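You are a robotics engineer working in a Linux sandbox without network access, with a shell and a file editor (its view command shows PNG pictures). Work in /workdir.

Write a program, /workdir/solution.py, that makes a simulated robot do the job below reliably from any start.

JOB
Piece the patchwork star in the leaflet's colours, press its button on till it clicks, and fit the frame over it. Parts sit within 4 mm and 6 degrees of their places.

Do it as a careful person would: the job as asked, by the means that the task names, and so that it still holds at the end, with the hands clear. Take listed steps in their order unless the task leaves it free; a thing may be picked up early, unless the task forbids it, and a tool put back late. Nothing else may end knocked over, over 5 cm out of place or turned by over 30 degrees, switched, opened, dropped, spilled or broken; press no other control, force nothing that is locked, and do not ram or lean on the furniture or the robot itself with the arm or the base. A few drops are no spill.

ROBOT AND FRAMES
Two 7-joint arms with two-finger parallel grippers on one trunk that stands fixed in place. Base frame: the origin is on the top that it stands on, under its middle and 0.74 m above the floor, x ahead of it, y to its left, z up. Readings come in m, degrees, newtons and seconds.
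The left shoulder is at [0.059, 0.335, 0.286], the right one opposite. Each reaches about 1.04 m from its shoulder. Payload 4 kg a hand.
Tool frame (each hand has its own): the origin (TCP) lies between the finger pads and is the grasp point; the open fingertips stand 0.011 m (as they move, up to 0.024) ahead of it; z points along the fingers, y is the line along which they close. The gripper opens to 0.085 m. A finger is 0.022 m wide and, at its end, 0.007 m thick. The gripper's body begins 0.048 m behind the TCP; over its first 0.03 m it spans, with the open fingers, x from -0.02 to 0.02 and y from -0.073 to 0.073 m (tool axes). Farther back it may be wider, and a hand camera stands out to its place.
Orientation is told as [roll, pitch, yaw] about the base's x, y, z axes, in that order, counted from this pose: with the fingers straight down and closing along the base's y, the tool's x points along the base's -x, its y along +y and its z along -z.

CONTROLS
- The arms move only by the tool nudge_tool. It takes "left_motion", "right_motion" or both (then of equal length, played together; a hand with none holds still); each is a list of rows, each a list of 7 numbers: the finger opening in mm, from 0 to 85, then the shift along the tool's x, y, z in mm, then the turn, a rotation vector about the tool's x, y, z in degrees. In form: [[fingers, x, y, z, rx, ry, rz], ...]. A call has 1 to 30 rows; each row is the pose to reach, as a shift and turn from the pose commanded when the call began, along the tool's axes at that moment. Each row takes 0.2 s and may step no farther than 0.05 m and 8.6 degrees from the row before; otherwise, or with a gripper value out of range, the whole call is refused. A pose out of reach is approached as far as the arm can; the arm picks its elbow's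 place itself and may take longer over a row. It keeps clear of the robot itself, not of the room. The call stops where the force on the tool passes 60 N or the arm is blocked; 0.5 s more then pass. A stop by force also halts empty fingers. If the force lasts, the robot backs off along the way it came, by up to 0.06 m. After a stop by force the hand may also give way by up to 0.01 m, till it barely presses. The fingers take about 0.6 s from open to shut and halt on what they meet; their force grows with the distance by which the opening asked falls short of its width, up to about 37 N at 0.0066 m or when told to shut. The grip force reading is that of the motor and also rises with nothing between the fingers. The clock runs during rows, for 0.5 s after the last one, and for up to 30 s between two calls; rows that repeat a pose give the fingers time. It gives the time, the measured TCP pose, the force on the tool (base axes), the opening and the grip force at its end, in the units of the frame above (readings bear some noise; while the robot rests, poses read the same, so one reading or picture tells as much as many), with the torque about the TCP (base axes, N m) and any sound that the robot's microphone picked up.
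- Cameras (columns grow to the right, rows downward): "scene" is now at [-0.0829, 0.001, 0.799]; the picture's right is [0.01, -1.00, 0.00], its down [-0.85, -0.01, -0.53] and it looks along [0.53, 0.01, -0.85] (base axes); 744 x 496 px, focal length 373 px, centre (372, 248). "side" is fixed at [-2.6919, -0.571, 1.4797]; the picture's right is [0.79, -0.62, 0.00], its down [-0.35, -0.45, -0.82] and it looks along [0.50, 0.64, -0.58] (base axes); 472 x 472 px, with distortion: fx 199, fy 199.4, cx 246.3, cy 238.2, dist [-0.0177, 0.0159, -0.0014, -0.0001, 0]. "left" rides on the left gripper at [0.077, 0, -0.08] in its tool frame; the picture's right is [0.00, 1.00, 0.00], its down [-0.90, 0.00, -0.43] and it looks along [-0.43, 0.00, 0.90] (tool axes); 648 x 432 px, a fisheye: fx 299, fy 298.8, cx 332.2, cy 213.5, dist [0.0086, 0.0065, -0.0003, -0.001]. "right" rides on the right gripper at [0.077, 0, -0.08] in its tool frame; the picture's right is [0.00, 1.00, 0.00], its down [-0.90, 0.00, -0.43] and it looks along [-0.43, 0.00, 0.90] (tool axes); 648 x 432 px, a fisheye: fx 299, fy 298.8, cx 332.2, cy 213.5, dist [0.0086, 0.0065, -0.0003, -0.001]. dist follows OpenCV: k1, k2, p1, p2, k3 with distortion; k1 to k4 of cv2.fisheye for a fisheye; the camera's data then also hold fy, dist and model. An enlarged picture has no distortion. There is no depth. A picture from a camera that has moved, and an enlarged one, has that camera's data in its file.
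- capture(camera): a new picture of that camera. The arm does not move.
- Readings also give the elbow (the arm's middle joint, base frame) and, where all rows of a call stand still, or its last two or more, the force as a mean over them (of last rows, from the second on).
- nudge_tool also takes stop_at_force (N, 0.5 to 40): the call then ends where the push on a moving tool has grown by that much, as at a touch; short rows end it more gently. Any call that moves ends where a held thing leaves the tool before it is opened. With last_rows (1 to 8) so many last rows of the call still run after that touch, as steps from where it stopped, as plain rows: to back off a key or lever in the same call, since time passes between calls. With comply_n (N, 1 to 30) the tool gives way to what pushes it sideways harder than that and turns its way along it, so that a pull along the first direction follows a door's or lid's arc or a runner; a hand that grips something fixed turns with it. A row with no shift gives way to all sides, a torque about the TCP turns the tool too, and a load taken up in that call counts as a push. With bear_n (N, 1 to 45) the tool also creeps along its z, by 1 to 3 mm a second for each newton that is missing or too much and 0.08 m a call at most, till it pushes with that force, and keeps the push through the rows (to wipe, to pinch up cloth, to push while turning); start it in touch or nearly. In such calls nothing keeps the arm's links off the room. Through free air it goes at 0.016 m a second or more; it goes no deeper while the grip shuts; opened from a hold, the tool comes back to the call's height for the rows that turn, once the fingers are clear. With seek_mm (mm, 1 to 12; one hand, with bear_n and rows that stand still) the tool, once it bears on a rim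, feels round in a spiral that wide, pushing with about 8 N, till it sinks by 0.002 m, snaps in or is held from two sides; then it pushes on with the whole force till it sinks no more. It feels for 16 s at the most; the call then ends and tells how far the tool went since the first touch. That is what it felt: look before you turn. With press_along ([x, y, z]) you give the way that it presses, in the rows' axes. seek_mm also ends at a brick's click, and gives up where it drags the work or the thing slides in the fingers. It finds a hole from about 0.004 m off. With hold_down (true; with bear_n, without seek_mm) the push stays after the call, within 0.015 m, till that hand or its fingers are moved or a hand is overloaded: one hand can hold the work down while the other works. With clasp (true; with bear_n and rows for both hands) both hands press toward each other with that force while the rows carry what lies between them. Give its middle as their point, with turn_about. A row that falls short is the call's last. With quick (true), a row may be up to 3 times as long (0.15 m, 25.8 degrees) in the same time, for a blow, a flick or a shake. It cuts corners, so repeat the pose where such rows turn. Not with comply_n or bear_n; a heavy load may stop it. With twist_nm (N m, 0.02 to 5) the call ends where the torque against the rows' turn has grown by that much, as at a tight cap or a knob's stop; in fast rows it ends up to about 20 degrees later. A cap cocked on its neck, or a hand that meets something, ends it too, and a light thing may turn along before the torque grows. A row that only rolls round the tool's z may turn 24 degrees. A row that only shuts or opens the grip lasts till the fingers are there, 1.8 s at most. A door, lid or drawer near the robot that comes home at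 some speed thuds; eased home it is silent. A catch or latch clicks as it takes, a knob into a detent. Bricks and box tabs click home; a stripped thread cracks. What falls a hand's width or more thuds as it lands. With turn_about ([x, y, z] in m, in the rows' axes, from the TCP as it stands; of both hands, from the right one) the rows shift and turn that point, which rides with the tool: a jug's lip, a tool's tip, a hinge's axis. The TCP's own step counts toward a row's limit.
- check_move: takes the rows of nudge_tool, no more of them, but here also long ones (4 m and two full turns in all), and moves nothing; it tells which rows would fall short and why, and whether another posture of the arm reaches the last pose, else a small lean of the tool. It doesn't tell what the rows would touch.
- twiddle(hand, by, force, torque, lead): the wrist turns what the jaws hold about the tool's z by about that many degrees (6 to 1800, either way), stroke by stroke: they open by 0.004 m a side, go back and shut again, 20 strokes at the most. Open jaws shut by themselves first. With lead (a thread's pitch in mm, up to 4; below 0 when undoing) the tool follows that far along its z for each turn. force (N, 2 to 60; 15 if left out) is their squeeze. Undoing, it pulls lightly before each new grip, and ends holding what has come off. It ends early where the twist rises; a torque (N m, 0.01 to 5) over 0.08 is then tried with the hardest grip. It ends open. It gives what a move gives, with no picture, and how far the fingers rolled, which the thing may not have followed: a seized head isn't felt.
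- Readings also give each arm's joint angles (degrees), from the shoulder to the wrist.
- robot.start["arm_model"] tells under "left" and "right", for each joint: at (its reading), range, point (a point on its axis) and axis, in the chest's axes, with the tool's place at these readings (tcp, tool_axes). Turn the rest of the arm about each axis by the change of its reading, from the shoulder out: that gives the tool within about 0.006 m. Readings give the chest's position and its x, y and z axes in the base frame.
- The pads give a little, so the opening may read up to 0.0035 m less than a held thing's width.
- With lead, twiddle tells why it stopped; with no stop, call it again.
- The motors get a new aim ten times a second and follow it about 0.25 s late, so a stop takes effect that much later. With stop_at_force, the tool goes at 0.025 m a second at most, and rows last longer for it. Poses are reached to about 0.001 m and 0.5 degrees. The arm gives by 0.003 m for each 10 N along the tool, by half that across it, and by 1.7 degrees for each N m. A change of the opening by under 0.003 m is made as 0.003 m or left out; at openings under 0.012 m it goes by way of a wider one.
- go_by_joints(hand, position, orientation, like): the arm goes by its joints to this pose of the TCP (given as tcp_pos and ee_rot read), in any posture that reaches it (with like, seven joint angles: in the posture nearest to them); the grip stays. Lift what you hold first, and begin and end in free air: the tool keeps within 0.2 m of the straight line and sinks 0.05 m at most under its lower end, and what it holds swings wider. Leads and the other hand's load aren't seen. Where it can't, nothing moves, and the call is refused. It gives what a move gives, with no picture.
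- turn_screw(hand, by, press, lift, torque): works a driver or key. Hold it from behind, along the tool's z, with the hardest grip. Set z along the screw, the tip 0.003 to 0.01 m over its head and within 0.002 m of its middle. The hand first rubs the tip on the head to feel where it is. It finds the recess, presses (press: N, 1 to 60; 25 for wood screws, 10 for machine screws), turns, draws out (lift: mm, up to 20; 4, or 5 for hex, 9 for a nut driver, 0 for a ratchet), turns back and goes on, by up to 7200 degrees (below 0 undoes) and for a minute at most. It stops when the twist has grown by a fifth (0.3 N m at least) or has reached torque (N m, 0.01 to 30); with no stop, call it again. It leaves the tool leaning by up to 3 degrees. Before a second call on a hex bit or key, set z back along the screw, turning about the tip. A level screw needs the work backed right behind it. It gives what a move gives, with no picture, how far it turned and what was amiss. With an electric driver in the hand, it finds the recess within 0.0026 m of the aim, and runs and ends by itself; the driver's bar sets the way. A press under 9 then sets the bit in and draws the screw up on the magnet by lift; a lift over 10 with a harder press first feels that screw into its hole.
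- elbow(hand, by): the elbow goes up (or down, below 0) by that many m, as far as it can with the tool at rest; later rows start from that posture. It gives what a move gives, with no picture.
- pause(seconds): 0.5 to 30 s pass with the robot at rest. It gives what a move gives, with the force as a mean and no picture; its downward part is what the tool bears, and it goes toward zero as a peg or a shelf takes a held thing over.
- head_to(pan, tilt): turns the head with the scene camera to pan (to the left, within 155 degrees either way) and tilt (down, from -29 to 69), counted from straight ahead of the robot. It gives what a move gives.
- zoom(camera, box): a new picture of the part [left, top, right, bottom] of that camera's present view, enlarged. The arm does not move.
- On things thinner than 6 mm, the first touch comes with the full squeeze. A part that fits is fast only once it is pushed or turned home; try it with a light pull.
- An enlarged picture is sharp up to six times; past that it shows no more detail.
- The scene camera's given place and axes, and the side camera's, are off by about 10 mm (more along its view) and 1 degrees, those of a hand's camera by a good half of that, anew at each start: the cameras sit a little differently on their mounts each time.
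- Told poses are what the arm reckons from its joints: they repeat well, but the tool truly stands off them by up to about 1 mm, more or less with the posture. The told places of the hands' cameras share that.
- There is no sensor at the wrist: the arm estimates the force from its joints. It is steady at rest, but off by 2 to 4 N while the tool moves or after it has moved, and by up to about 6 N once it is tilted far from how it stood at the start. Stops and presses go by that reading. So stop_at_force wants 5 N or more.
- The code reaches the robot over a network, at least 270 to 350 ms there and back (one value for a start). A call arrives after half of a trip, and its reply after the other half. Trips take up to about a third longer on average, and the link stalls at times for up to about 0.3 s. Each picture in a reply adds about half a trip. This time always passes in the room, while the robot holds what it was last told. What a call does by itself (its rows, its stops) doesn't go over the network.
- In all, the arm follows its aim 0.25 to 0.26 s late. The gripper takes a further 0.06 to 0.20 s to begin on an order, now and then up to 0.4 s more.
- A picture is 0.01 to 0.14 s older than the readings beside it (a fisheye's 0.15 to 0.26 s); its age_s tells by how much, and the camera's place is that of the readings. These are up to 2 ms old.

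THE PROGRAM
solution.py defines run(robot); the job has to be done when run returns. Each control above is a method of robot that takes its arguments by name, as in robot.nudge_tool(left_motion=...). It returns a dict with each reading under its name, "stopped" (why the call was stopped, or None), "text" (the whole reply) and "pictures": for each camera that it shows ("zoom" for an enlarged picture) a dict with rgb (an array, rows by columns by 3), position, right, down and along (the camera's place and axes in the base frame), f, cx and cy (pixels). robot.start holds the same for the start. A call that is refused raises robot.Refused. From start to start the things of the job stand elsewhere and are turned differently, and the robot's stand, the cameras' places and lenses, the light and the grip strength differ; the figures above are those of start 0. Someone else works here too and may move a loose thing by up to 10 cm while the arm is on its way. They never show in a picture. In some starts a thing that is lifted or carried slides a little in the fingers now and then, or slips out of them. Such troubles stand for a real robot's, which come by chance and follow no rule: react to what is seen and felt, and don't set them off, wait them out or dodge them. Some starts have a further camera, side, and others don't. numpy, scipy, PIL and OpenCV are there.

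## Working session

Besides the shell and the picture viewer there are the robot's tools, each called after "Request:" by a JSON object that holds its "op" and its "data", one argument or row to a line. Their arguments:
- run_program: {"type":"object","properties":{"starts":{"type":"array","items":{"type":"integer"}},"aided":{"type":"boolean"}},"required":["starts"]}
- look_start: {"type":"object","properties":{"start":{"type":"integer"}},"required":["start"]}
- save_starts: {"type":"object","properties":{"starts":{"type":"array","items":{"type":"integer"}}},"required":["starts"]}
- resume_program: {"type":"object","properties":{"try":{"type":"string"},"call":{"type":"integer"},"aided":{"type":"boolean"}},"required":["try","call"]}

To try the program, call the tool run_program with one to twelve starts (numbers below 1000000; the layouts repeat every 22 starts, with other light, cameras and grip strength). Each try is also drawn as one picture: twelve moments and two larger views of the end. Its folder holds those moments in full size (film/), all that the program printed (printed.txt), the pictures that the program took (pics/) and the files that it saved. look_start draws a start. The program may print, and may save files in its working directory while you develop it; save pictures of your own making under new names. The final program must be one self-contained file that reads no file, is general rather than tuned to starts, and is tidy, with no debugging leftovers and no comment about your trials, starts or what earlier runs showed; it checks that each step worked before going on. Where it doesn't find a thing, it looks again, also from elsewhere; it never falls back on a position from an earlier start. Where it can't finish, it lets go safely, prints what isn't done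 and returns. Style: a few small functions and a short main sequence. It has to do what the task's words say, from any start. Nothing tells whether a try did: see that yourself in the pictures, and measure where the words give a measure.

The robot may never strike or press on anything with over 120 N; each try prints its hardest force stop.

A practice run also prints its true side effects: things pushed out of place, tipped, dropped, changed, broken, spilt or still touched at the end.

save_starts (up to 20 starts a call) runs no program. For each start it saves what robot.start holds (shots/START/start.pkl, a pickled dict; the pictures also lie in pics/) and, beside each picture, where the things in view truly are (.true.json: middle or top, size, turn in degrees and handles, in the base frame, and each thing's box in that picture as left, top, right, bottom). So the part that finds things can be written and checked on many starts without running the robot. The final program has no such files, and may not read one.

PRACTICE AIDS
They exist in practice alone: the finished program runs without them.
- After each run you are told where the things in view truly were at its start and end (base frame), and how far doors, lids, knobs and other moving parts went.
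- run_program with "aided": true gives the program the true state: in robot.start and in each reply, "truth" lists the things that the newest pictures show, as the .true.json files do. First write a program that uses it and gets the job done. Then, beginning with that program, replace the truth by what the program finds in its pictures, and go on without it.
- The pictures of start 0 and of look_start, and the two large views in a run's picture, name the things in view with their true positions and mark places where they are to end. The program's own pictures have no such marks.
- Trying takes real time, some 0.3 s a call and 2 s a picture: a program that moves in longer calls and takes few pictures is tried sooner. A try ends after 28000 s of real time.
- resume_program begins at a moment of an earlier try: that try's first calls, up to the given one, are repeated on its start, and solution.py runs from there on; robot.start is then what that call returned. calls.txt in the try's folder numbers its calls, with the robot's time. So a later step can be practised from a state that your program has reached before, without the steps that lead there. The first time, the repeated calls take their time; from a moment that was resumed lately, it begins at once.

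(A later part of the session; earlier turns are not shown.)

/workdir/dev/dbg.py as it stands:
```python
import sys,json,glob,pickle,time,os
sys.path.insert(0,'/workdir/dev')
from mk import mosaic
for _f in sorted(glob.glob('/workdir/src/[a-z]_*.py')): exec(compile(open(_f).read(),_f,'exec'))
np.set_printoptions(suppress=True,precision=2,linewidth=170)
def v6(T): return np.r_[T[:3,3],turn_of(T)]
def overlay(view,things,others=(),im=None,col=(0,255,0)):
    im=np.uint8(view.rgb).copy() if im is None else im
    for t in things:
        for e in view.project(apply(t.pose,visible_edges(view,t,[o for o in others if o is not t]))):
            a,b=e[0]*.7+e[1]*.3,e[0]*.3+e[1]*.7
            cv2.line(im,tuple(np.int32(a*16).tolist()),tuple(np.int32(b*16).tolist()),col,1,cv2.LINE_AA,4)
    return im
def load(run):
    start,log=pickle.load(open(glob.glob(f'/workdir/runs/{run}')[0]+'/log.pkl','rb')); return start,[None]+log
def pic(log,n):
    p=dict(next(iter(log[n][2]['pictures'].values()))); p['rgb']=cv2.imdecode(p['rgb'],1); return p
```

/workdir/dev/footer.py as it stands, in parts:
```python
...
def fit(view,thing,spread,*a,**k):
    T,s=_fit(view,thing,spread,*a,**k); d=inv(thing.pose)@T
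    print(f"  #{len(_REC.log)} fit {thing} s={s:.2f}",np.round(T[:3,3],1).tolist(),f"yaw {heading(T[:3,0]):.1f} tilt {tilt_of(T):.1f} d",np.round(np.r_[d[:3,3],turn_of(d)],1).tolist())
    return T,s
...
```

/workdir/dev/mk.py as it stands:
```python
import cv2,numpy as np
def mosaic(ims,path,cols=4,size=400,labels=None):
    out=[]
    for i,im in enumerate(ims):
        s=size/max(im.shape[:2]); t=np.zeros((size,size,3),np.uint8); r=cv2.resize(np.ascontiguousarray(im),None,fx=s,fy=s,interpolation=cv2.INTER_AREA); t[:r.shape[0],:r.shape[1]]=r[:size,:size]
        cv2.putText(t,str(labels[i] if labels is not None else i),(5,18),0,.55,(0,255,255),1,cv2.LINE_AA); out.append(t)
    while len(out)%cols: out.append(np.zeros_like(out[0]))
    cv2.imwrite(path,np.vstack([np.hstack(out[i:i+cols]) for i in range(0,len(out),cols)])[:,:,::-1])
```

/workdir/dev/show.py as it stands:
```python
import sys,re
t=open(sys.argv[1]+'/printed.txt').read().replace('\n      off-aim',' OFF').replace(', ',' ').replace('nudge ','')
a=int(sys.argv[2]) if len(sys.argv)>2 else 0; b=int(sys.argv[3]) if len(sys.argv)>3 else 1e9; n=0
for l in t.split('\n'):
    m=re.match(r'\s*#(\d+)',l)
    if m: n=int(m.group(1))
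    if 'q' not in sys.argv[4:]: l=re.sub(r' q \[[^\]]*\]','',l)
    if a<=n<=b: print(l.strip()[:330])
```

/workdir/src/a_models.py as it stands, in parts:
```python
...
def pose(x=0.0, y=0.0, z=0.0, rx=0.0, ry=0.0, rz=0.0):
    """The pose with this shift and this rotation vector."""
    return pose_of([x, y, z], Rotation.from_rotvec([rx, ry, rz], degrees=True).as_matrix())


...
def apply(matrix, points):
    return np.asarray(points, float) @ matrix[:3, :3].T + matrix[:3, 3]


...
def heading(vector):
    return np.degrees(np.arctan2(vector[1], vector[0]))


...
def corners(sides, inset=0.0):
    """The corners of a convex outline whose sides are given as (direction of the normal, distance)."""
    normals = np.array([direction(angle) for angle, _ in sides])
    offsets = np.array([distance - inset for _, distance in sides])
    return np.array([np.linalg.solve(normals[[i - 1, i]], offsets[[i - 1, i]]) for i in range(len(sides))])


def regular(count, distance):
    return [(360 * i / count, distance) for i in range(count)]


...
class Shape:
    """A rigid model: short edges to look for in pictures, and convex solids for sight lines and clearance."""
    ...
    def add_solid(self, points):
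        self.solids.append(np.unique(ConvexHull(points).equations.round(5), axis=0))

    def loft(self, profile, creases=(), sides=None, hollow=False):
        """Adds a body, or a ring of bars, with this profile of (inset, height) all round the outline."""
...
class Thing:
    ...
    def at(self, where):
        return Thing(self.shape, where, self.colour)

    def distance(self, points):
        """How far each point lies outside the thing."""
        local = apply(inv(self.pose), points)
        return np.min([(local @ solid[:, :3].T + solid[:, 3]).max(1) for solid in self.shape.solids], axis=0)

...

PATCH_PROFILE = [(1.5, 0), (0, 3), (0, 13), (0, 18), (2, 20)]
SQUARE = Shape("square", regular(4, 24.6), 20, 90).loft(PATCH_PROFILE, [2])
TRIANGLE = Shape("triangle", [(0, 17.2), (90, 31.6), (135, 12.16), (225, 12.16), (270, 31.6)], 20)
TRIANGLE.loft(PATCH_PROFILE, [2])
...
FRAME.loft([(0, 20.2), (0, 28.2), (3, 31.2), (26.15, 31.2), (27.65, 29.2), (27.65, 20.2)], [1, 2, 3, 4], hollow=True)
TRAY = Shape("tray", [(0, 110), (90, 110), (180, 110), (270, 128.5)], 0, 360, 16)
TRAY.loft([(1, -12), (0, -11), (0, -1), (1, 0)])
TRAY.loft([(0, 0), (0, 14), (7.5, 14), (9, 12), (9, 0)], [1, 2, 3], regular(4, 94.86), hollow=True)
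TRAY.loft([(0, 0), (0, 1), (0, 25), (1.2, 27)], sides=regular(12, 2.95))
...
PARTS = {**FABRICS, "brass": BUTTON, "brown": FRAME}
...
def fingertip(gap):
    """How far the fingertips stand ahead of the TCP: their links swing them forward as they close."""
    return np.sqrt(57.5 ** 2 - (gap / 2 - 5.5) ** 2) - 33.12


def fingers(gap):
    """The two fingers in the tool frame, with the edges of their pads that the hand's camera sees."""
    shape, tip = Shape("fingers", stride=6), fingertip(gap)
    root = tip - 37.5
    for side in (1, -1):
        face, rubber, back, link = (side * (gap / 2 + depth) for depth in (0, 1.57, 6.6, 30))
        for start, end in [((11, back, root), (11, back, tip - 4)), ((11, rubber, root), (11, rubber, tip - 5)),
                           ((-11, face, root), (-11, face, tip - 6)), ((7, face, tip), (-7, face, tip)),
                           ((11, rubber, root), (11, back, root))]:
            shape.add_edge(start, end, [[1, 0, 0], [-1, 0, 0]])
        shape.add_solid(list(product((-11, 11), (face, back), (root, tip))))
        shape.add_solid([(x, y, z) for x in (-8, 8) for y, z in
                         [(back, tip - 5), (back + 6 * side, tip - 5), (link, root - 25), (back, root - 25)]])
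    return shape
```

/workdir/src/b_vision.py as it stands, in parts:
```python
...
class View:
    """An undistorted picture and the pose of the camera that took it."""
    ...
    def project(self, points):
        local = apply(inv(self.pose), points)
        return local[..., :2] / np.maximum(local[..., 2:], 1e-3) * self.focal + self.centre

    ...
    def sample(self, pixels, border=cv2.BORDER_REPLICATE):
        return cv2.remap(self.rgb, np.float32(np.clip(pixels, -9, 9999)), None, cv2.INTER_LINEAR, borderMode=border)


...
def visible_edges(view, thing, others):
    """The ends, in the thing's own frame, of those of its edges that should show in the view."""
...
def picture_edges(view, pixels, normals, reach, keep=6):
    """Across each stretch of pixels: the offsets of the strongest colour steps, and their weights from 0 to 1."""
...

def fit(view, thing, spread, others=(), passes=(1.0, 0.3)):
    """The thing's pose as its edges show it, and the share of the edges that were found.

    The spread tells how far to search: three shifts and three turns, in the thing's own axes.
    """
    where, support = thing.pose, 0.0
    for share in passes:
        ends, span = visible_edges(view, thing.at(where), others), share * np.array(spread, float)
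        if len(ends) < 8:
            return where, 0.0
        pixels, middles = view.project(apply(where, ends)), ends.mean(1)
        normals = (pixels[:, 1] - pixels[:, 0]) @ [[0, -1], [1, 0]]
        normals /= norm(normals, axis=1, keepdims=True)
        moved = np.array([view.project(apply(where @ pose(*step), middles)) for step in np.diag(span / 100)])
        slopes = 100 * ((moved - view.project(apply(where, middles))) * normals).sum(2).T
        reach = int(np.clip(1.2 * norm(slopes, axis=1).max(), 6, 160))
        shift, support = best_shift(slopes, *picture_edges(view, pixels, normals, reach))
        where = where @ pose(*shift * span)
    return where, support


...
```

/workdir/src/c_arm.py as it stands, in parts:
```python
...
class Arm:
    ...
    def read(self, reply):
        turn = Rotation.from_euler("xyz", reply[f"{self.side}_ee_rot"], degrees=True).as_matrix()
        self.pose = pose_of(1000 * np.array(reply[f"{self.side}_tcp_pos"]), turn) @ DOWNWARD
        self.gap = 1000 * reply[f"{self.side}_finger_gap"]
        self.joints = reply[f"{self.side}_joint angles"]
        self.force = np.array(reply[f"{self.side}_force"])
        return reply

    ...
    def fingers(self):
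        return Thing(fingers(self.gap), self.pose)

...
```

```bash
cd /workdir
cat >> dev/dbg.py <<'E'
TOLD=pose(77,0,-80,ry=-25.5)@pose(rz=90)
def gap_at(L,n):
    side=L[n][1]['camera']
    for k in range(n,0,-1):
        if side+'_finger_gap' in L[k][2]: return 1000*L[k][2][side+'_finger_gap']
    return 85.2
def view_of(L,n,mount):
    v=View(pic(L,n),inv(TOLD)@mount); return v,Thing(fingers(gap_at(L,n)),v.pose@inv(mount))
def calib(L,n,mount=TOLD):
    v,F=view_of(L,n,mount); T,s=fit(v,F,(20,16,20,2,2,2),passes=(1,.5,.25,.25)); return inv(T)@v.pose
E
cat > /tmp/t.py <<'E'
from dbg import *
import re
for run in ('010_start1','010_start3','010_start5'):
    s,L=load(run); M=calib(L,1); print(run,v6(inv(TOLD)@M))
    txt=open(f'../runs/{run}/printed.txt').read(); seen=set()
    for n,x,y in re.findall(r'#(\d+) fit wooden tray s=\S+ \[(\S+), (\S+),',txt):
        n=int(n)
        if n in seen or L[n][1]['camera']!='left' or len(seen)>7: continue
        seen.add(n); v,F=view_of(L,n,M)
        yaw=float(re.findall(rf'#{n} fit wooden tray .*yaw (4\S+|3\S+)',txt)[0])
        t=Thing(TRAY,pose(*((478,89) if n<20 or run[-1]=='1' else (float(x),float(y))),21,rz=yaw))
        T,s=fit(v,t,(5,5,3,0,0,3),[F]); T2,s2=fit(v,t.at(T),(1.5,1.5,1.5,1,1,.5),[F],(1,.5,.5))
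        print(n,round(s,2),round(s2,2),T[:3,3],T2[:3,3],'toolyaw',round(heading(F.pose[:3,1])-90),'tilt in tool',np.degrees(F.pose[:3,:3].T@np.cross([0,0,1],T2[:3,2]))[:2])
E
./py /tmp/t.py
```

```text
010_start1 [-0.43  3.28 -2.88  0.08 -0.15 -0.2 ]
35 0.5 0.53 [477.67  87.93  21.81] [477.09  86.91  22.18] toolyaw -224 tilt in tool [0.6  0.28]
50 0.58 0.62 [477.4   87.81  22.  ] [477.29  87.7   21.57] toolyaw -225 tilt in tool [0.43 0.2 ]
65 0.56 0.57 [476.46  87.69  20.35] [476.72  87.87  20.58] toolyaw -135 tilt in tool [0.26 0.27]
80 0.54 0.54 [476.1   88.28  20.66] [476.28  88.1   20.78] toolyaw -135 tilt in tool [0.1  0.15]
95 0.42 0.51 [477.25  88.28  21.49] [477.41  88.55  22.02] toolyaw -135 tilt in tool [-0.34  0.36]
110 0.43 0.45 [477.62  88.98  22.17] [476.7   88.36  22.07] toolyaw -225 tilt in tool [0.65 0.48]
125 0.47 0.53 [476.83  87.67  21.69] [476.86  87.12  22.96] toolyaw -135 tilt in tool [0.51 1.42]
141 0.45 0.5 [477.76  87.77  22.07] [477.7   87.78  22.08] toolyaw -225 tilt in tool [0.08 0.45]
010_start3 [ 1.83 -2.4  -4.86  0.47  0.24  0.03]
10 0.65 0.65 [476.61  88.87  21.33] [476.6   88.87  21.27] toolyaw -225 tilt in tool [0.04 0.07]
14 0.66 0.65 [476.51  88.73  20.96] [476.49  88.88  20.97] toolyaw -225 tilt in tool [-0.36  0.4 ]
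31 0.6 0.6 [476.65  88.66  21.35] [476.57  88.69  21.28] toolyaw -226 tilt in tool [-0.03 -0.06]
46 0.6 0.63 [476.35  88.56  21.25] [476.35  88.64  21.36] toolyaw -226 tilt in tool [-0.13  0.02]
61 0.51 0.51 [475.32  89.89  21.52] [475.38  89.95  21.52] toolyaw -136 tilt in tool [0.05 0.16]
76 0.53 0.53 [474.42  89.44  20.93] [474.67  89.2   21.07] toolyaw -136 tilt in tool [0.19 0.08]
91 0.45 0.52 [477.68  88.31  21.71] [477.7   88.46  22.08] toolyaw -135 tilt in tool [-0.34  0.03]
106 0.49 0.52 [477.42  89.96  21.97] [477.76  90.34  21.45] toolyaw -46 tilt in tool [0.61 0.28]
010_start5 [ 0.3   3.75  1.84  0.28  0.75 -0.15]
10 0.7 0.7 [476.41  88.37  21.13] [476.38  88.42  21.11] toolyaw -225 tilt in tool [-0.05  0.27]
14 0.68 0.68 [476.62  88.3   21.15] [476.58  88.37  21.1 ] toolyaw -226 tilt in tool [-0.06  0.32]
31 0.61 0.61 [476.37  89.02  21.43] [476.25  89.04  21.2 ] toolyaw -225 tilt in tool [-0.15 -0.04]
46 0.62 0.62 [476.36  88.36  21.33] [476.17  88.39  21.02] toolyaw -225 tilt in tool [0.3  0.05]
61 0.5 0.53 [474.47  87.92  20.92] [474.94  88.85  21.48] toolyaw -135 tilt in tool [0.17 0.35]
76 0.57 0.57 [474.84  88.49  20.75] [475.16  88.42  21.04] toolyaw -136 tilt in tool [0.01 0.16]
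91 0.37 0.42 [471.7   92.48  20.88] [471.74  93.1   21.95] toolyaw -135 tilt in tool [-0.43  0.37]
106 0.43 0.44 [468.58  95.84  21.55] [468.44  95.8   21.67] toolyaw -136 tilt in tool [0.07 0.25]
```

```bash
cd /workdir; cat > /tmp/t.py <<'E'
from dbg import *
ims=[]
for run,n,p in (('010_start1',35,(477.7,87.9,21.8)),('010_start5',31,(476.4,89,21.4)),('010_start5',1,None),('010_start3',1,None)):
    s,L=load(run); M=calib(L,1); v,F=view_of(L,n,M); th=[F]
    if p:
        t=Thing(TRAY,pose(*p,rz=45)); t.pose,s=fit(v,t,(2,2,2,0,0,2),[F]); th.append(t)
    ims.append(overlay(v,th,[F]))
mosaic(ims,'../tmp/m.png',2,760)
E
./py /tmp/t.py
```

```text
(no output)
```

View /workdir/tmp/m.png

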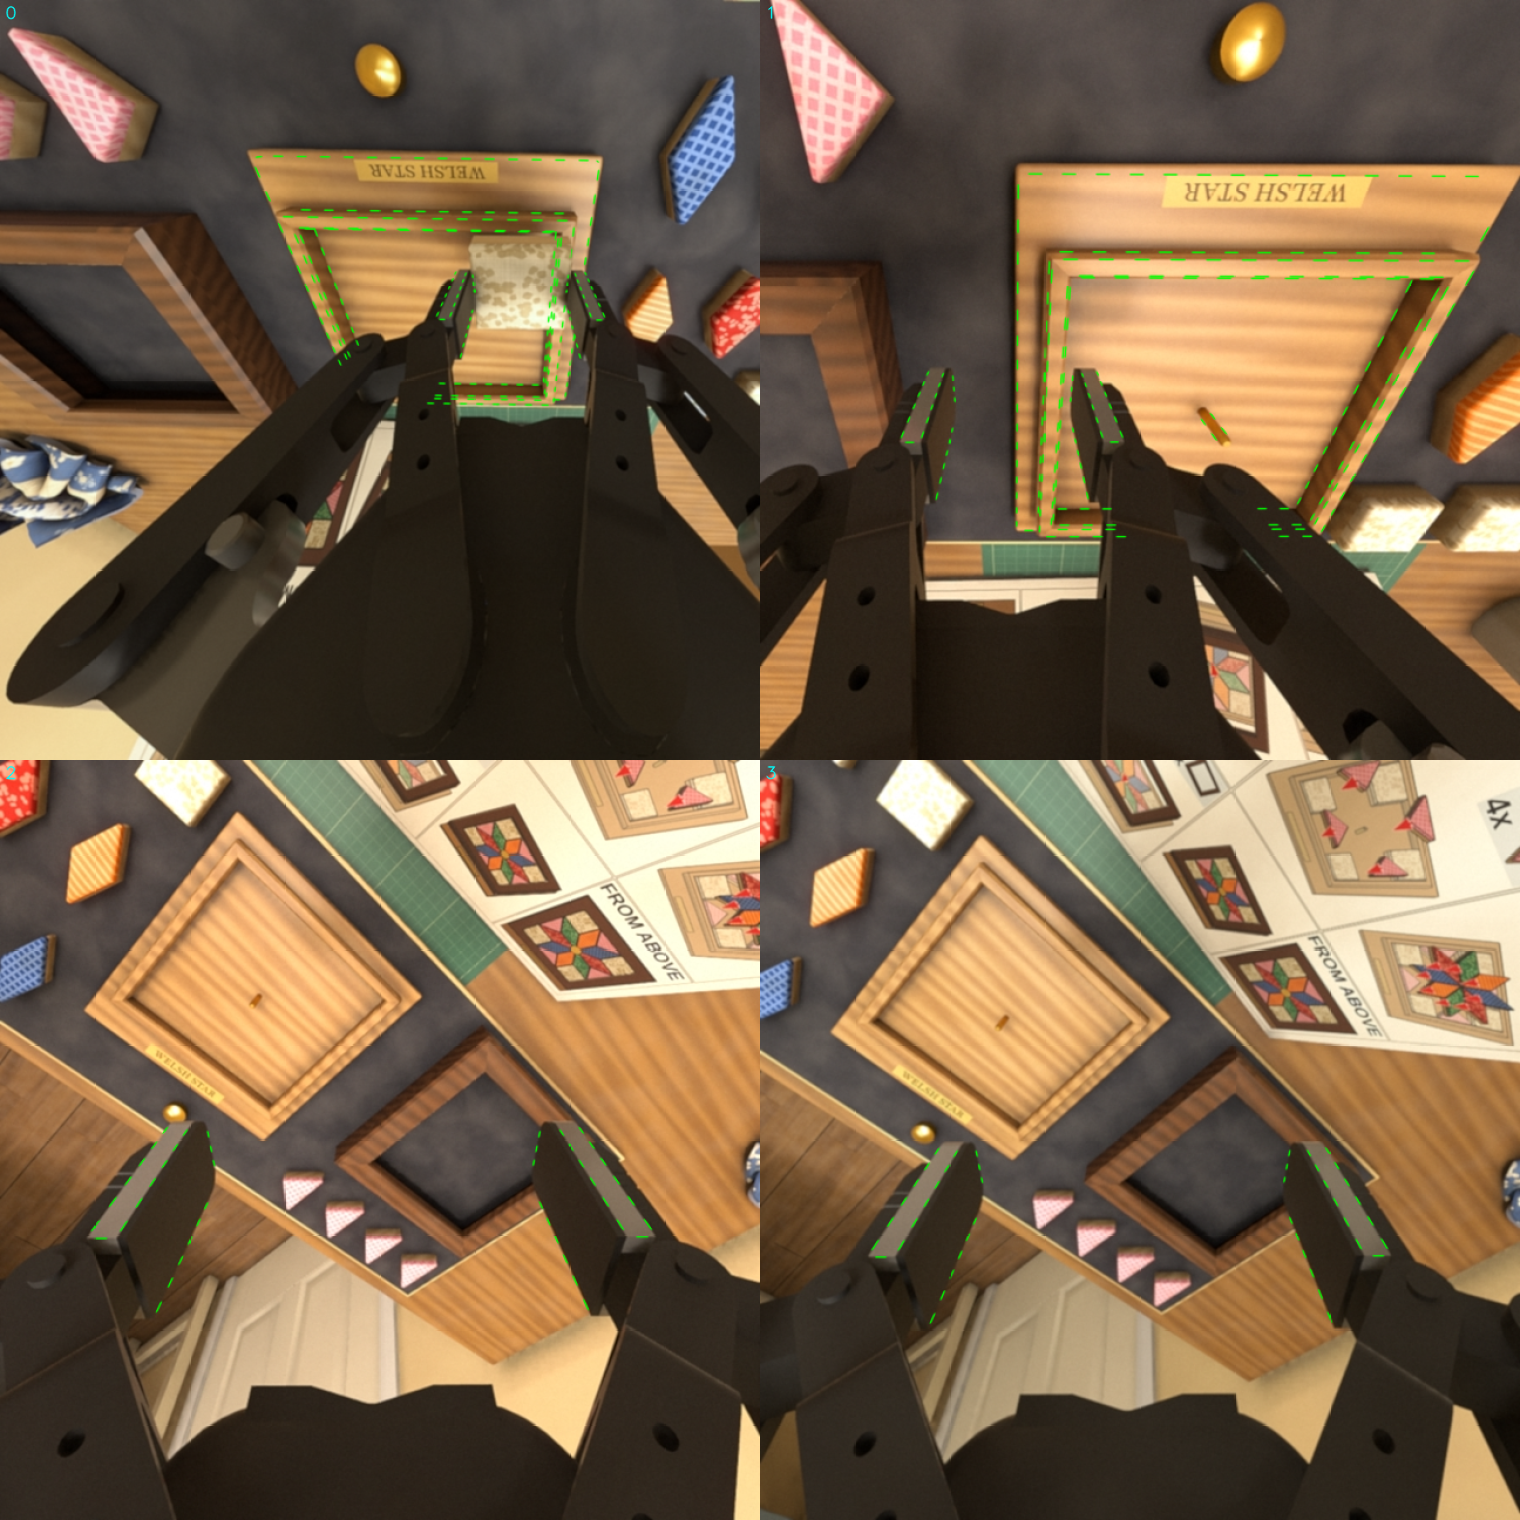

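```bash
cd /workdir; python3 dev/show.py runs/010_start1 28 307 | grep "fit" | grep -v tray | sed -n '2p;6p;30p;34p;38p;42p;65,72p' | cut -c1-120; cat > /tmp/t.py <<'E'
from dbg import *
import re
ims=[]; run='010_start1'; s,L=load(run); M=calib(L,1); txt=open(f'../runs/{run}/printed.txt').read()
R=re.findall(r'#(\d+) fit (\w+) (?:square|triangle|diamond) s=\S+ \[(\S+), (\S+), \S+\] yaw (\S+)',txt)
for k in (1,29,33,37):
    n,c,x,y,yaw=R[k]; v,F=view_of(L,int(n),M); t=Thing(PARTS[c],pose(float(x),float(y),9.3,rz=float(yaw)))
    t.pose,s=fit(v,t,(3,3,0,0,0,2),[F]); im=overlay(v,[t],[F],im=np.uint8(255*(v.rgb/255)**.6))
    ims.append(im[50:470,114:534])
mosaic(ims,'../tmp/m.png',2,760)
E
./py /tmp/t.py
```

```text
#32 fit cream square s=0.56 [296.5 48.6 9.9] yaw 44.7 tilt 0.0 d [-0.7 0.2 0.0 0.0 0.0 -0.2]
#47 fit cream square s=0.54 [240.5 -7.6 9.9] yaw 44.6 tilt 0.0 d [-0.5 0.3 0.0 0.0 0.0 -0.2]
#137 fit pink triangle s=0.63 [714.4 103.7 9.9] yaw 44.9 tilt 0.0 d [-0.3 -0.0 0.0 0.0 0.0 0.1]
#153 fit red diamond s=0.79 [310.4 -85.9 9.9] yaw 134.6 tilt 0.0 d [0.1 0.3 0.0 0.0 0.0 -0.1]
#168 fit blue diamond s=0.78 [452.4 -125.3 9.9] yaw 134.7 tilt 0.0 d [-0.0 -0.2 0.0 0.0 0.0 -0.0]
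#183 fit orange diamond s=0.79 [361.4 -35.2 9.9] yaw 134.7 tilt 0.0 d [0.3 0.4 0.0 0.0 0.0 0.0]
#269 fit brass button s=0.73 [615.4 -21.4 9.9] yaw 5.0 tilt 0.0 d [-0.1 0.5 0.0 0.0 0.0 -0.0]
#273 fit brass button s=0.72 [615.2 -22.1 9.9] yaw 5.0 tilt 0.0 d [-0.3 -0.7 0.0 0.0 0.0 -0.0]
#275 fit brass button s=0.73 [478.0 85.1 63.9] yaw -0.2 tilt 0.7 d [-0.3 0.0 -0.4 0.2 -0.0 0.0]
#290 fit brass button s=0.23 [476.6 84.0 45.8] yaw -0.2 tilt 0.6 d [-1.8 -1.7 1.4 0.6 -0.2 -0.0]
#292 fit brown frame s=0.58 [665.5 308.6 9.9] yaw 44.6 tilt 0.0 d [-4.0 1.4 0.0 0.0 0.0 -0.4]
#296 fit brown frame s=0.47 [665.6 308.4 9.9] yaw 44.8 tilt 0.0 d [-0.1 -0.2 0.0 0.0 0.0 0.2]
#298 fit brown frame s=0.57 [477.6 84.8 63.8] yaw 45.0 tilt 0.5 d [0.3 -0.0 0.1 -0.1 0.6 0.3]
#305 fit brown frame s=0.45 [479.0 88.5 24.2] yaw 44.7 tilt 0.4 d [-0.6 0.4 1.0 -0.4 0.0 -0.1]
```

View /workdir/tmp/m.png

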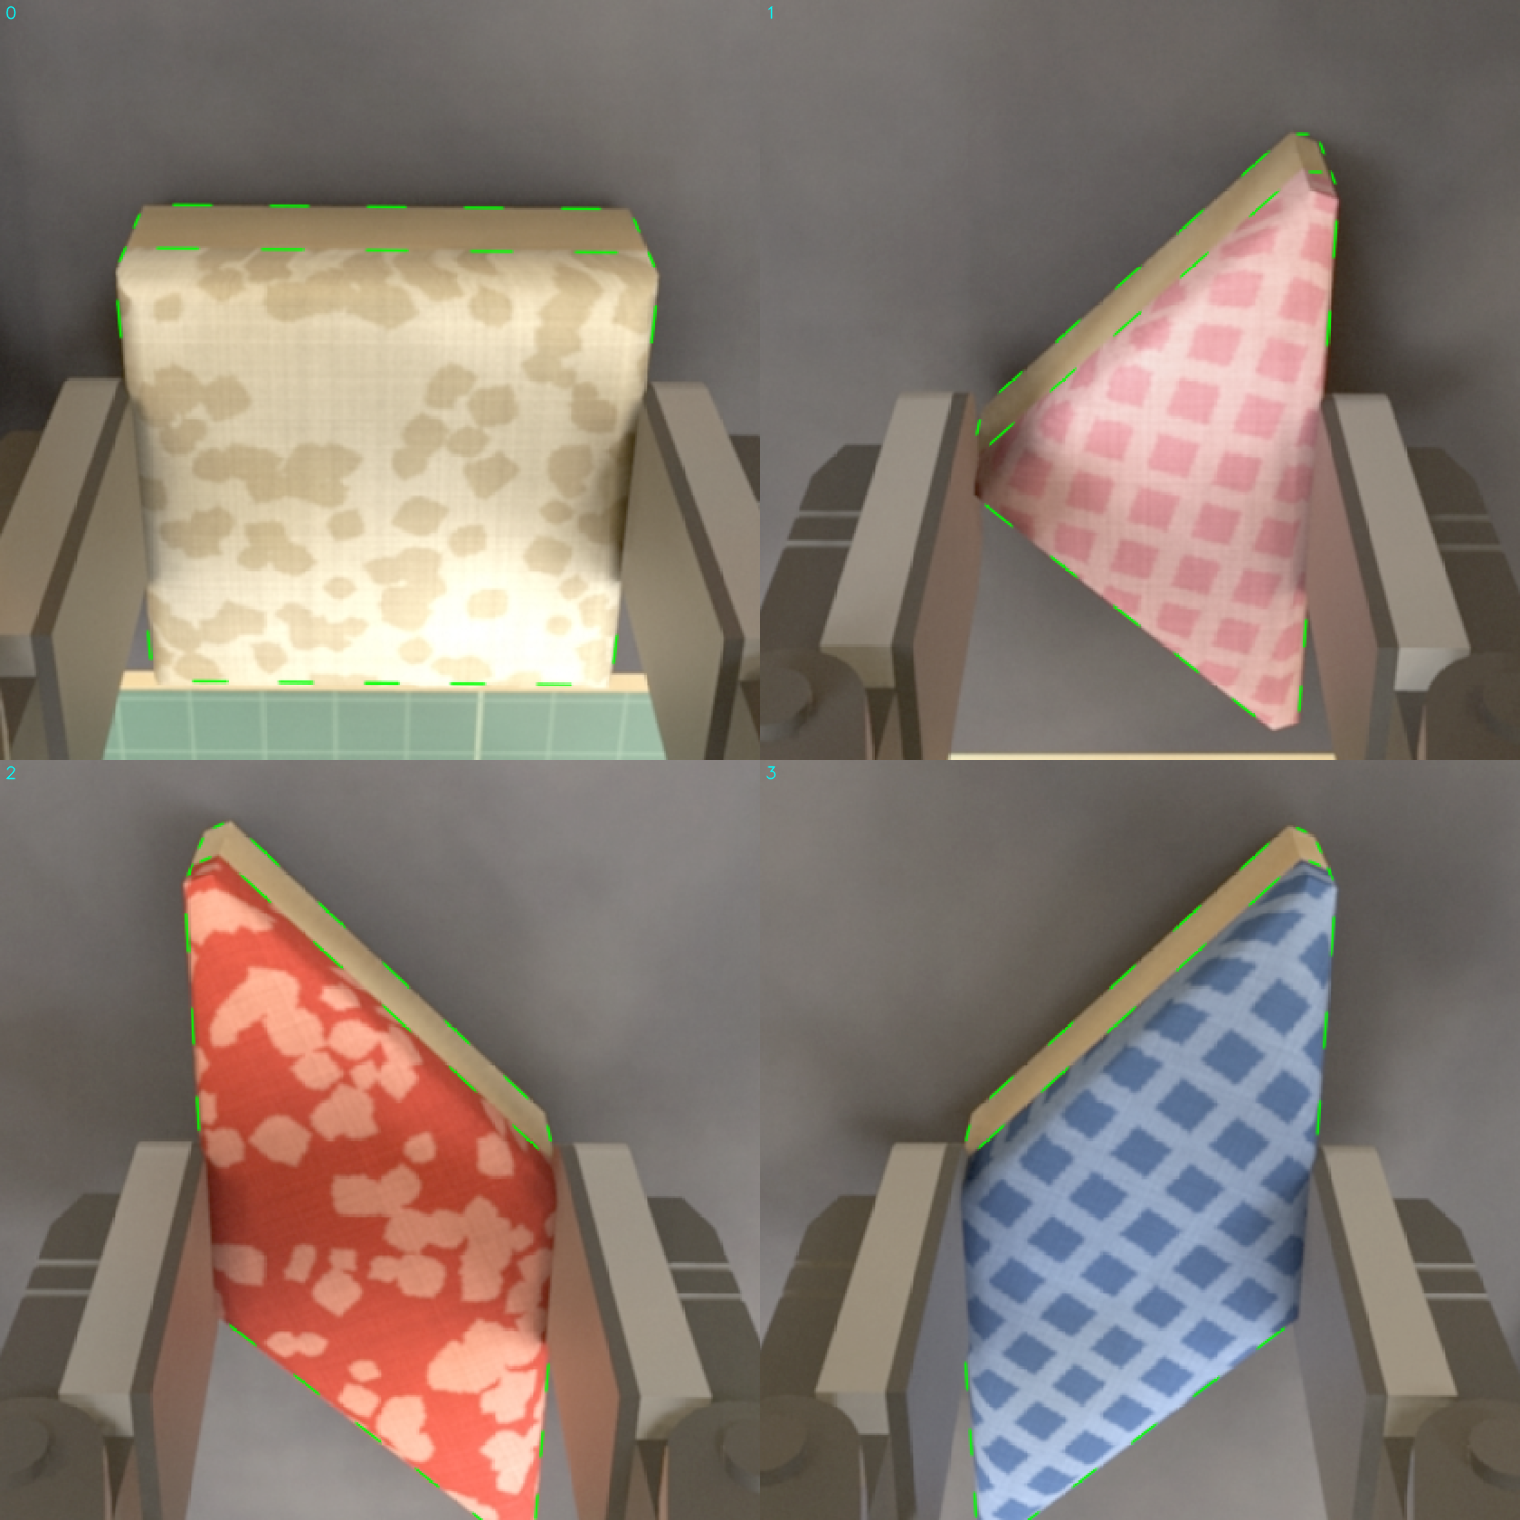

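```bash
cd /workdir; cat > dev/refine.py <<'E'
from dbg import *
import re
def build(P):
    pr=[(P['i3']+1.5,0),(P['i3'],P['z3']),(P['i13'],P['z13']),(P['i18'],P['z18']),(P['it'],20)]
    S={}
    S['square']=Shape("square", regular(4, 24.6), 20, 90).loft(pr, [2])
    S['triangle']=Shape("triangle", [(0, 17.2+P['th']), (90, P['tt']), (135, 12.16), (225, 12.16), (270, P['tt'])], 20).loft(pr,[2])
    S['diamond']=Shape("diamond", [(0, P['dt']), (67.5, 17.28), (112.5, 17.28), (180, P['dt']), (247.5, 17.28), (292.5, 17.28)], 20, 180).loft(pr,[2])
    T=Shape("tray", [(0, P['pl']), (90, P['pl']), (180, P['pl']), (270, P['np'])], 0, 360, 16)
    T.loft([(1, -12), (0, P['pb']), (0, P['pt']), (P['pi'], 0)])
    T.loft([(0, 0), (0, P['rh']), (P['rc'], P['rh']), (P['rw'], P['rz']), (P['rw'], 0)], [1, 2, 3], regular(4, P['ro']), hollow=True)
    S['tray']=T
    return S
P=dict(i3=0,z3=3,i13=0.001,z13=13,i18=0.002,z18=18,it=2,th=0,tt=31.6,dt=42,pl=110,np=131.5,pb=-11,pt=-1,pi=1,rh=14,rc=7.5,rw=9,rz=12,ro=94.86)
P0=dict(P); D=[]
for run,top in (('010_start1',260),('010_start2',160),('010_start3',140),('010_start5',140)):
    s,L=load(run); M={'left':calib(L,1),'right':calib(L,2)}; txt=open(f'../runs/{run}/printed.txt').read(); seen=set()
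    for n,c,k,s,x,y,z,yaw in re.findall(r'#(\d+) fit (\w+) (\w+) s=(\S+) \[(\S+), (\S+), (\S+)\] yaw (\S+)',txt):
        n=int(n)
        if n>top or float(s)<.5 or k in('button','frame') or (k!='tray' and float(z)>12) or (k=='tray' and (n>80 or n in seen or abs(float(yaw)%90-45)<10 and abs(float(yaw)-45)>10 or run[-1]=='2' and abs(float(yaw)-90)>10)): continue
        seen.add(n); v,F=view_of(L,n,M[L[n][1]['camera']]); v.rgb=np.uint8(v.rgb)
        D.append([k,v,F,pose(float(x),float(y),21.2 if k=='tray' else 9.2,rz=float(yaw))])
print(len(D),[sum(d[0]==k for d in D) for k in ('square','triangle','diamond','tray')])
for it in range(5):
    S=build(P); E={k:np.array(s.ends) for k,s in S.items()}
    dE={p:{k:(np.array(s.ends)-E[k])*1e3 for k,s in build({**P,p:P[p]+1e-3}).items()} for p in P}
    H=np.eye(len(P))*8; g=8*np.array([P0[p]-P[p] for p in P]); sup={}; zs={}
    for d in D:
        k,v,F,T=d; keep=v.rgb; v.rgb=np.float32(keep)
        T,s=fit(v,Thing(S[k],T),(1.5,1.5,0,0,0,1.5),[F],(1,)); d[3]=T; sup.setdefault(k,[]).append(s)
        if it in(0,4): zs.setdefault(k,[]).append(v6(inv(T)@fit(v,Thing(S[k],T),(2,2,3,0,0,2),[F],(1,.5))[0])[2])
        ends=visible_edges(v,Thing(S[k],T),[F]); idx=[np.abs(E[k]-e).sum((1,2)).argmin() for e in ends]
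        px=v.project(apply(T,ends)); nr=(px[:,1]-px[:,0])@[[0,-1],[1,0]]; nr/=norm(nr,axis=1,keepdims=True); mid=ends.mean(1); p0=v.project(apply(T,mid))
        off,w=picture_edges(v,px,nr,8); m=w/(1+(off/1.5)**2); r=off[np.arange(len(off)),m.argmax(1)]; W=m.max(1)**2
        A=np.array([((v.project(apply(T,mid+.01*dE[p][k][idx].mean(1)))-p0)*nr).sum(1)*100 for p in P]).T
        B=np.array([((v.project(apply(T@pose(*st),mid))-p0)*nr).sum(1)*100 for st in np.diag([.05,.05,.001,.0005,.0005,.05])]).T
        K=np.diag(W)-(B*W[:,None])@inv(B.T*W@B+np.eye(6))@(B.T*W)
        H+=A.T@K@A; g+=A.T@K@r; v.rgb=keep
    print({k:round(float(np.mean(s)),3) for k,s in sup.items()},{k:np.round([np.mean(z),np.std(z)],2).tolist() for k,z in zs.items()})
    for p,dd in zip(P,np.linalg.solve(H,g)): P[p]+=float(dd)
    print({p:round(x,2) for p,x in P.items()})
E
time ./py refine.py
```

```text
99 [32, 29, 18, 20]
{'square': 0.687, 'tray': 0.572, 'triangle': 0.667, 'diamond': 0.821} {'square': [0.04, 0.67], 'tray': [-0.07, 0.44], 'triangle': [-0.5, 0.48], 'diamond': [-0.03, 0.28]}
{'i3': -0.04, 'z3': 3.0, 'i13': 0.01, 'z13': 12.76, 'i18': 0.07, 'z18': 18.11, 'it': 1.9, 'th': -0.08, 'tt': 31.43, 'dt': 41.89, 'pl': 110.39, 'np': 132.37, 'pb': -10.65, 'pt': -0.52, 'pi': 1.02, 'rh': 14.11, 'rc': 7.65, 'rw': 8.95, 'rz': 11.76, 'ro': 94.84}
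{'square': 0.726, 'tray': 0.628, 'triangle': 0.698, 'diamond': 0.84} {}
{'i3': -0.06, 'z3': 3.01, 'i13': 0.02, 'z13': 12.65, 'i18': 0.08, 'z18': 18.12, 'it': 1.83, 'th': -0.12, 'tt': 31.36, 'dt': 41.87, 'pl': 110.69, 'np': 132.68, 'pb': -10.74, 'pt': -0.8, 'pi': 1.0, 'rh': 14.21, 'rc': 7.69, 'rw': 8.88, 'rz': 11.71, 'ro': 94.78}
{'square': 0.733, 'tray': 0.644, 'triangle': 0.699, 'diamond': 0.842} {}
{'i3': -0.08, 'z3': 2.97, 'i13': 0.02, 'z13': 12.58, 'i18': 0.08, 'z18': 18.07, 'it': 1.81, 'th': -0.14, 'tt': 31.35, 'dt': 41.87, 'pl': 110.78, 'np': 132.73, 'pb': -10.77, 'pt': -0.91, 'pi': 1.07, 'rh': 14.24, 'rc': 7.69, 'rw': 8.86, 'rz': 11.7, 'ro': 94.76}
{'square': 0.737, 'tray': 0.645, 'triangle': 0.698, 'diamond': 0.843} {}
{'i3': -0.09, 'z3': 2.91, 'i13': 0.0, 'z13': 12.51, 'i18': 0.07, 'z18': 18.01, 'it': 1.8, 'th': -0.15, 'tt': 31.34, 'dt': 41.88, 'pl': 110.81, 'np': 132.75, 'pb': -10.79, 'pt': -0.94, 'pi': 1.1, 'rh': 14.25, 'rc': 7.7, 'rw': 8.86, 'rz': 11.7, 'ro': 94.76}
{'square': 0.738, 'tray': 0.645, 'triangle': 0.698, 'diamond': 0.843} {'square': [0.28, 0.56], 'tray': [0.02, 0.35], 'triangle': [-0.01, 0.61], 'diamond': [0.03, 0.17]}
{'i3': -0.1, 'z3': 2.86, 'i13': -0.0, 'z13': 12.47, 'i18': 0.06, 'z18': 17.97, 'it': 1.8, 'th': -0.16, 'tt': 31.34, 'dt': 41.89, 'pl': 110.81, 'np': 132.75, 'pb': -10.79, 'pt': -0.95, 'pi': 1.1, 'rh': 14.25, 'rc': 7.7, 'rw': 8.86, 'rz': 11.7, 'ro': 94.75}
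real	0m35.175s
user	0m34.477s
sys	0m0.642s
```

```bash
cd /workdir; python3 - <<'E'
p='src/a_models.py'; s=open(p).read()
s=s.replace("[(1.5, 0), (0, 3), (0, 13), (0, 18), (2, 20)]","[(1.5, 0), (0, 2.8), (0, 12.5), (0.05, 18), (1.8, 20)]")
s=s.replace("[(0, 17.2), (90, 31.6), (135, 12.16), (225, 12.16), (270, 31.6)]","[(0, 17.05), (90, 31.35), (135, 12.16), (225, 12.16), (270, 31.35)]")
s=s.replace("[(0, 110), (90, 110), (180, 110), (270, 128.5)]","[(0, 110.85), (90, 110.85), (180, 110.85), (270, 132.8)]")
s=s.replace("[(0, 0), (0, 14), (7.5, 14), (9, 12), (9, 0)], [1, 2, 3], regular(4, 94.86)","[(0, 0), (0, 14.2), (7.7, 14.2), (8.9, 11.7), (8.9, 0)], [1, 2, 3], regular(4, 94.8)")
s=s.replace('''    def distance(self, points):''','''    def outline(self, height=0.0, inset=0.0):
        """Points all round the thing at this height."""
        ring = corners(self.shape.sides, inset)
        ring = np.linspace(ring, np.roll(ring, 1, axis=0), 4, endpoint=False).reshape(-1, 2)
        return apply(self.pose, np.c_[ring, np.full(len(ring), height)])

    def distance(self, points):''')
s=s.replace('''                         [(back, tip - 5), (back + 6 * side, tip - 5), (link, root - 25), (back, root - 25)]])
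    return shape
''','''                         [(back, tip - 5), (back + 6 * side, tip - 5), (link, root - 25), (back, root - 25)]])
        shape.add_solid([(x, y, z) for x in (-13, 13) for y, z in
                         [(rubber, root), (link, root - 3), (75 * side, -65), (15 * side, -65)]])
    shape.add_solid(list(product((-25, 25), (-60, 60), (-100, -50))))
    return shape


def hand_points(gap):
    """The points of the fingers, the gripper's body and the camera that would touch something first."""
    tip, face = fingertip(gap), gap / 2
    half = [(x, face + depth, tip - back) for x, back in [(-11, 4), (-7, 0), (0, 0), (7, 0), (11, 4)] for depth in (0, 6.6)]
    half += [(x, face + depth, tip - back) for x in (-8, 8) for depth, back in [(12, 8), (30, 38)]]
    half += [(-20, 73, -48), (20, 73, -48), (100, 45, -68)]
    return np.r_[half, np.multiply(half, (1, -1, 1))]
''')
open(p,'w').write(s)

p='src/b_vision.py'; s=open(p).read()
s=s.replace('''def fit(view, thing, spread, others=(), passes=(1.0, 0.3)):''','''def fit(view, thing, spread, others=(), passes=(1.0, 0.3), pivot=np.eye(4)):''')
s=s.replace('''three shifts and three turns, in the thing's own axes.
    """
''','''three shifts and three turns, of a pivot that is given in the thing's frame.
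    """
    def stepped(step):
        return where @ pivot @ pose(*step) @ inv(pivot)

''')
s=s.replace("apply(where @ pose(*step), middles)","apply(stepped(step), middles)").replace("where = where @ pose(*shift * span)","where = stepped(shift * span)")
open(p,'w').write(s)
E
cat > /tmp/t.py <<'E'
from dbg import *
import re
# texture cue for orange
ims=[]
for run,n in (('010_start1',307),('010_start5',20),('010_start3',20),('010_start3',10)):
    s,L=load(run); M=calib(L,1); v,F=view_of(L,n,M)
    cell=1.0; st=np.arange(-190,190,cell); x,y=np.meshgrid(430+st,40+st)
    ab=v.sample(v.project(np.dstack([x,y,np.full_like(x,30)])))
    lg=np.log(ab[...,2]+25); band=cv2.GaussianBlur(lg,(0,0),.7)-cv2.GaussianBlur(lg,(0,0),1.6)
    e=cv2.medianBlur(np.uint8(np.clip(np.abs(band)*2500,0,255)),7)
    ims+= [np.uint8(ab),np.dstack([e]*3)]
mosaic(ims,'../tmp/m.png',4,380)
E
./py /tmp/t.py
```

```text
(no output)
```

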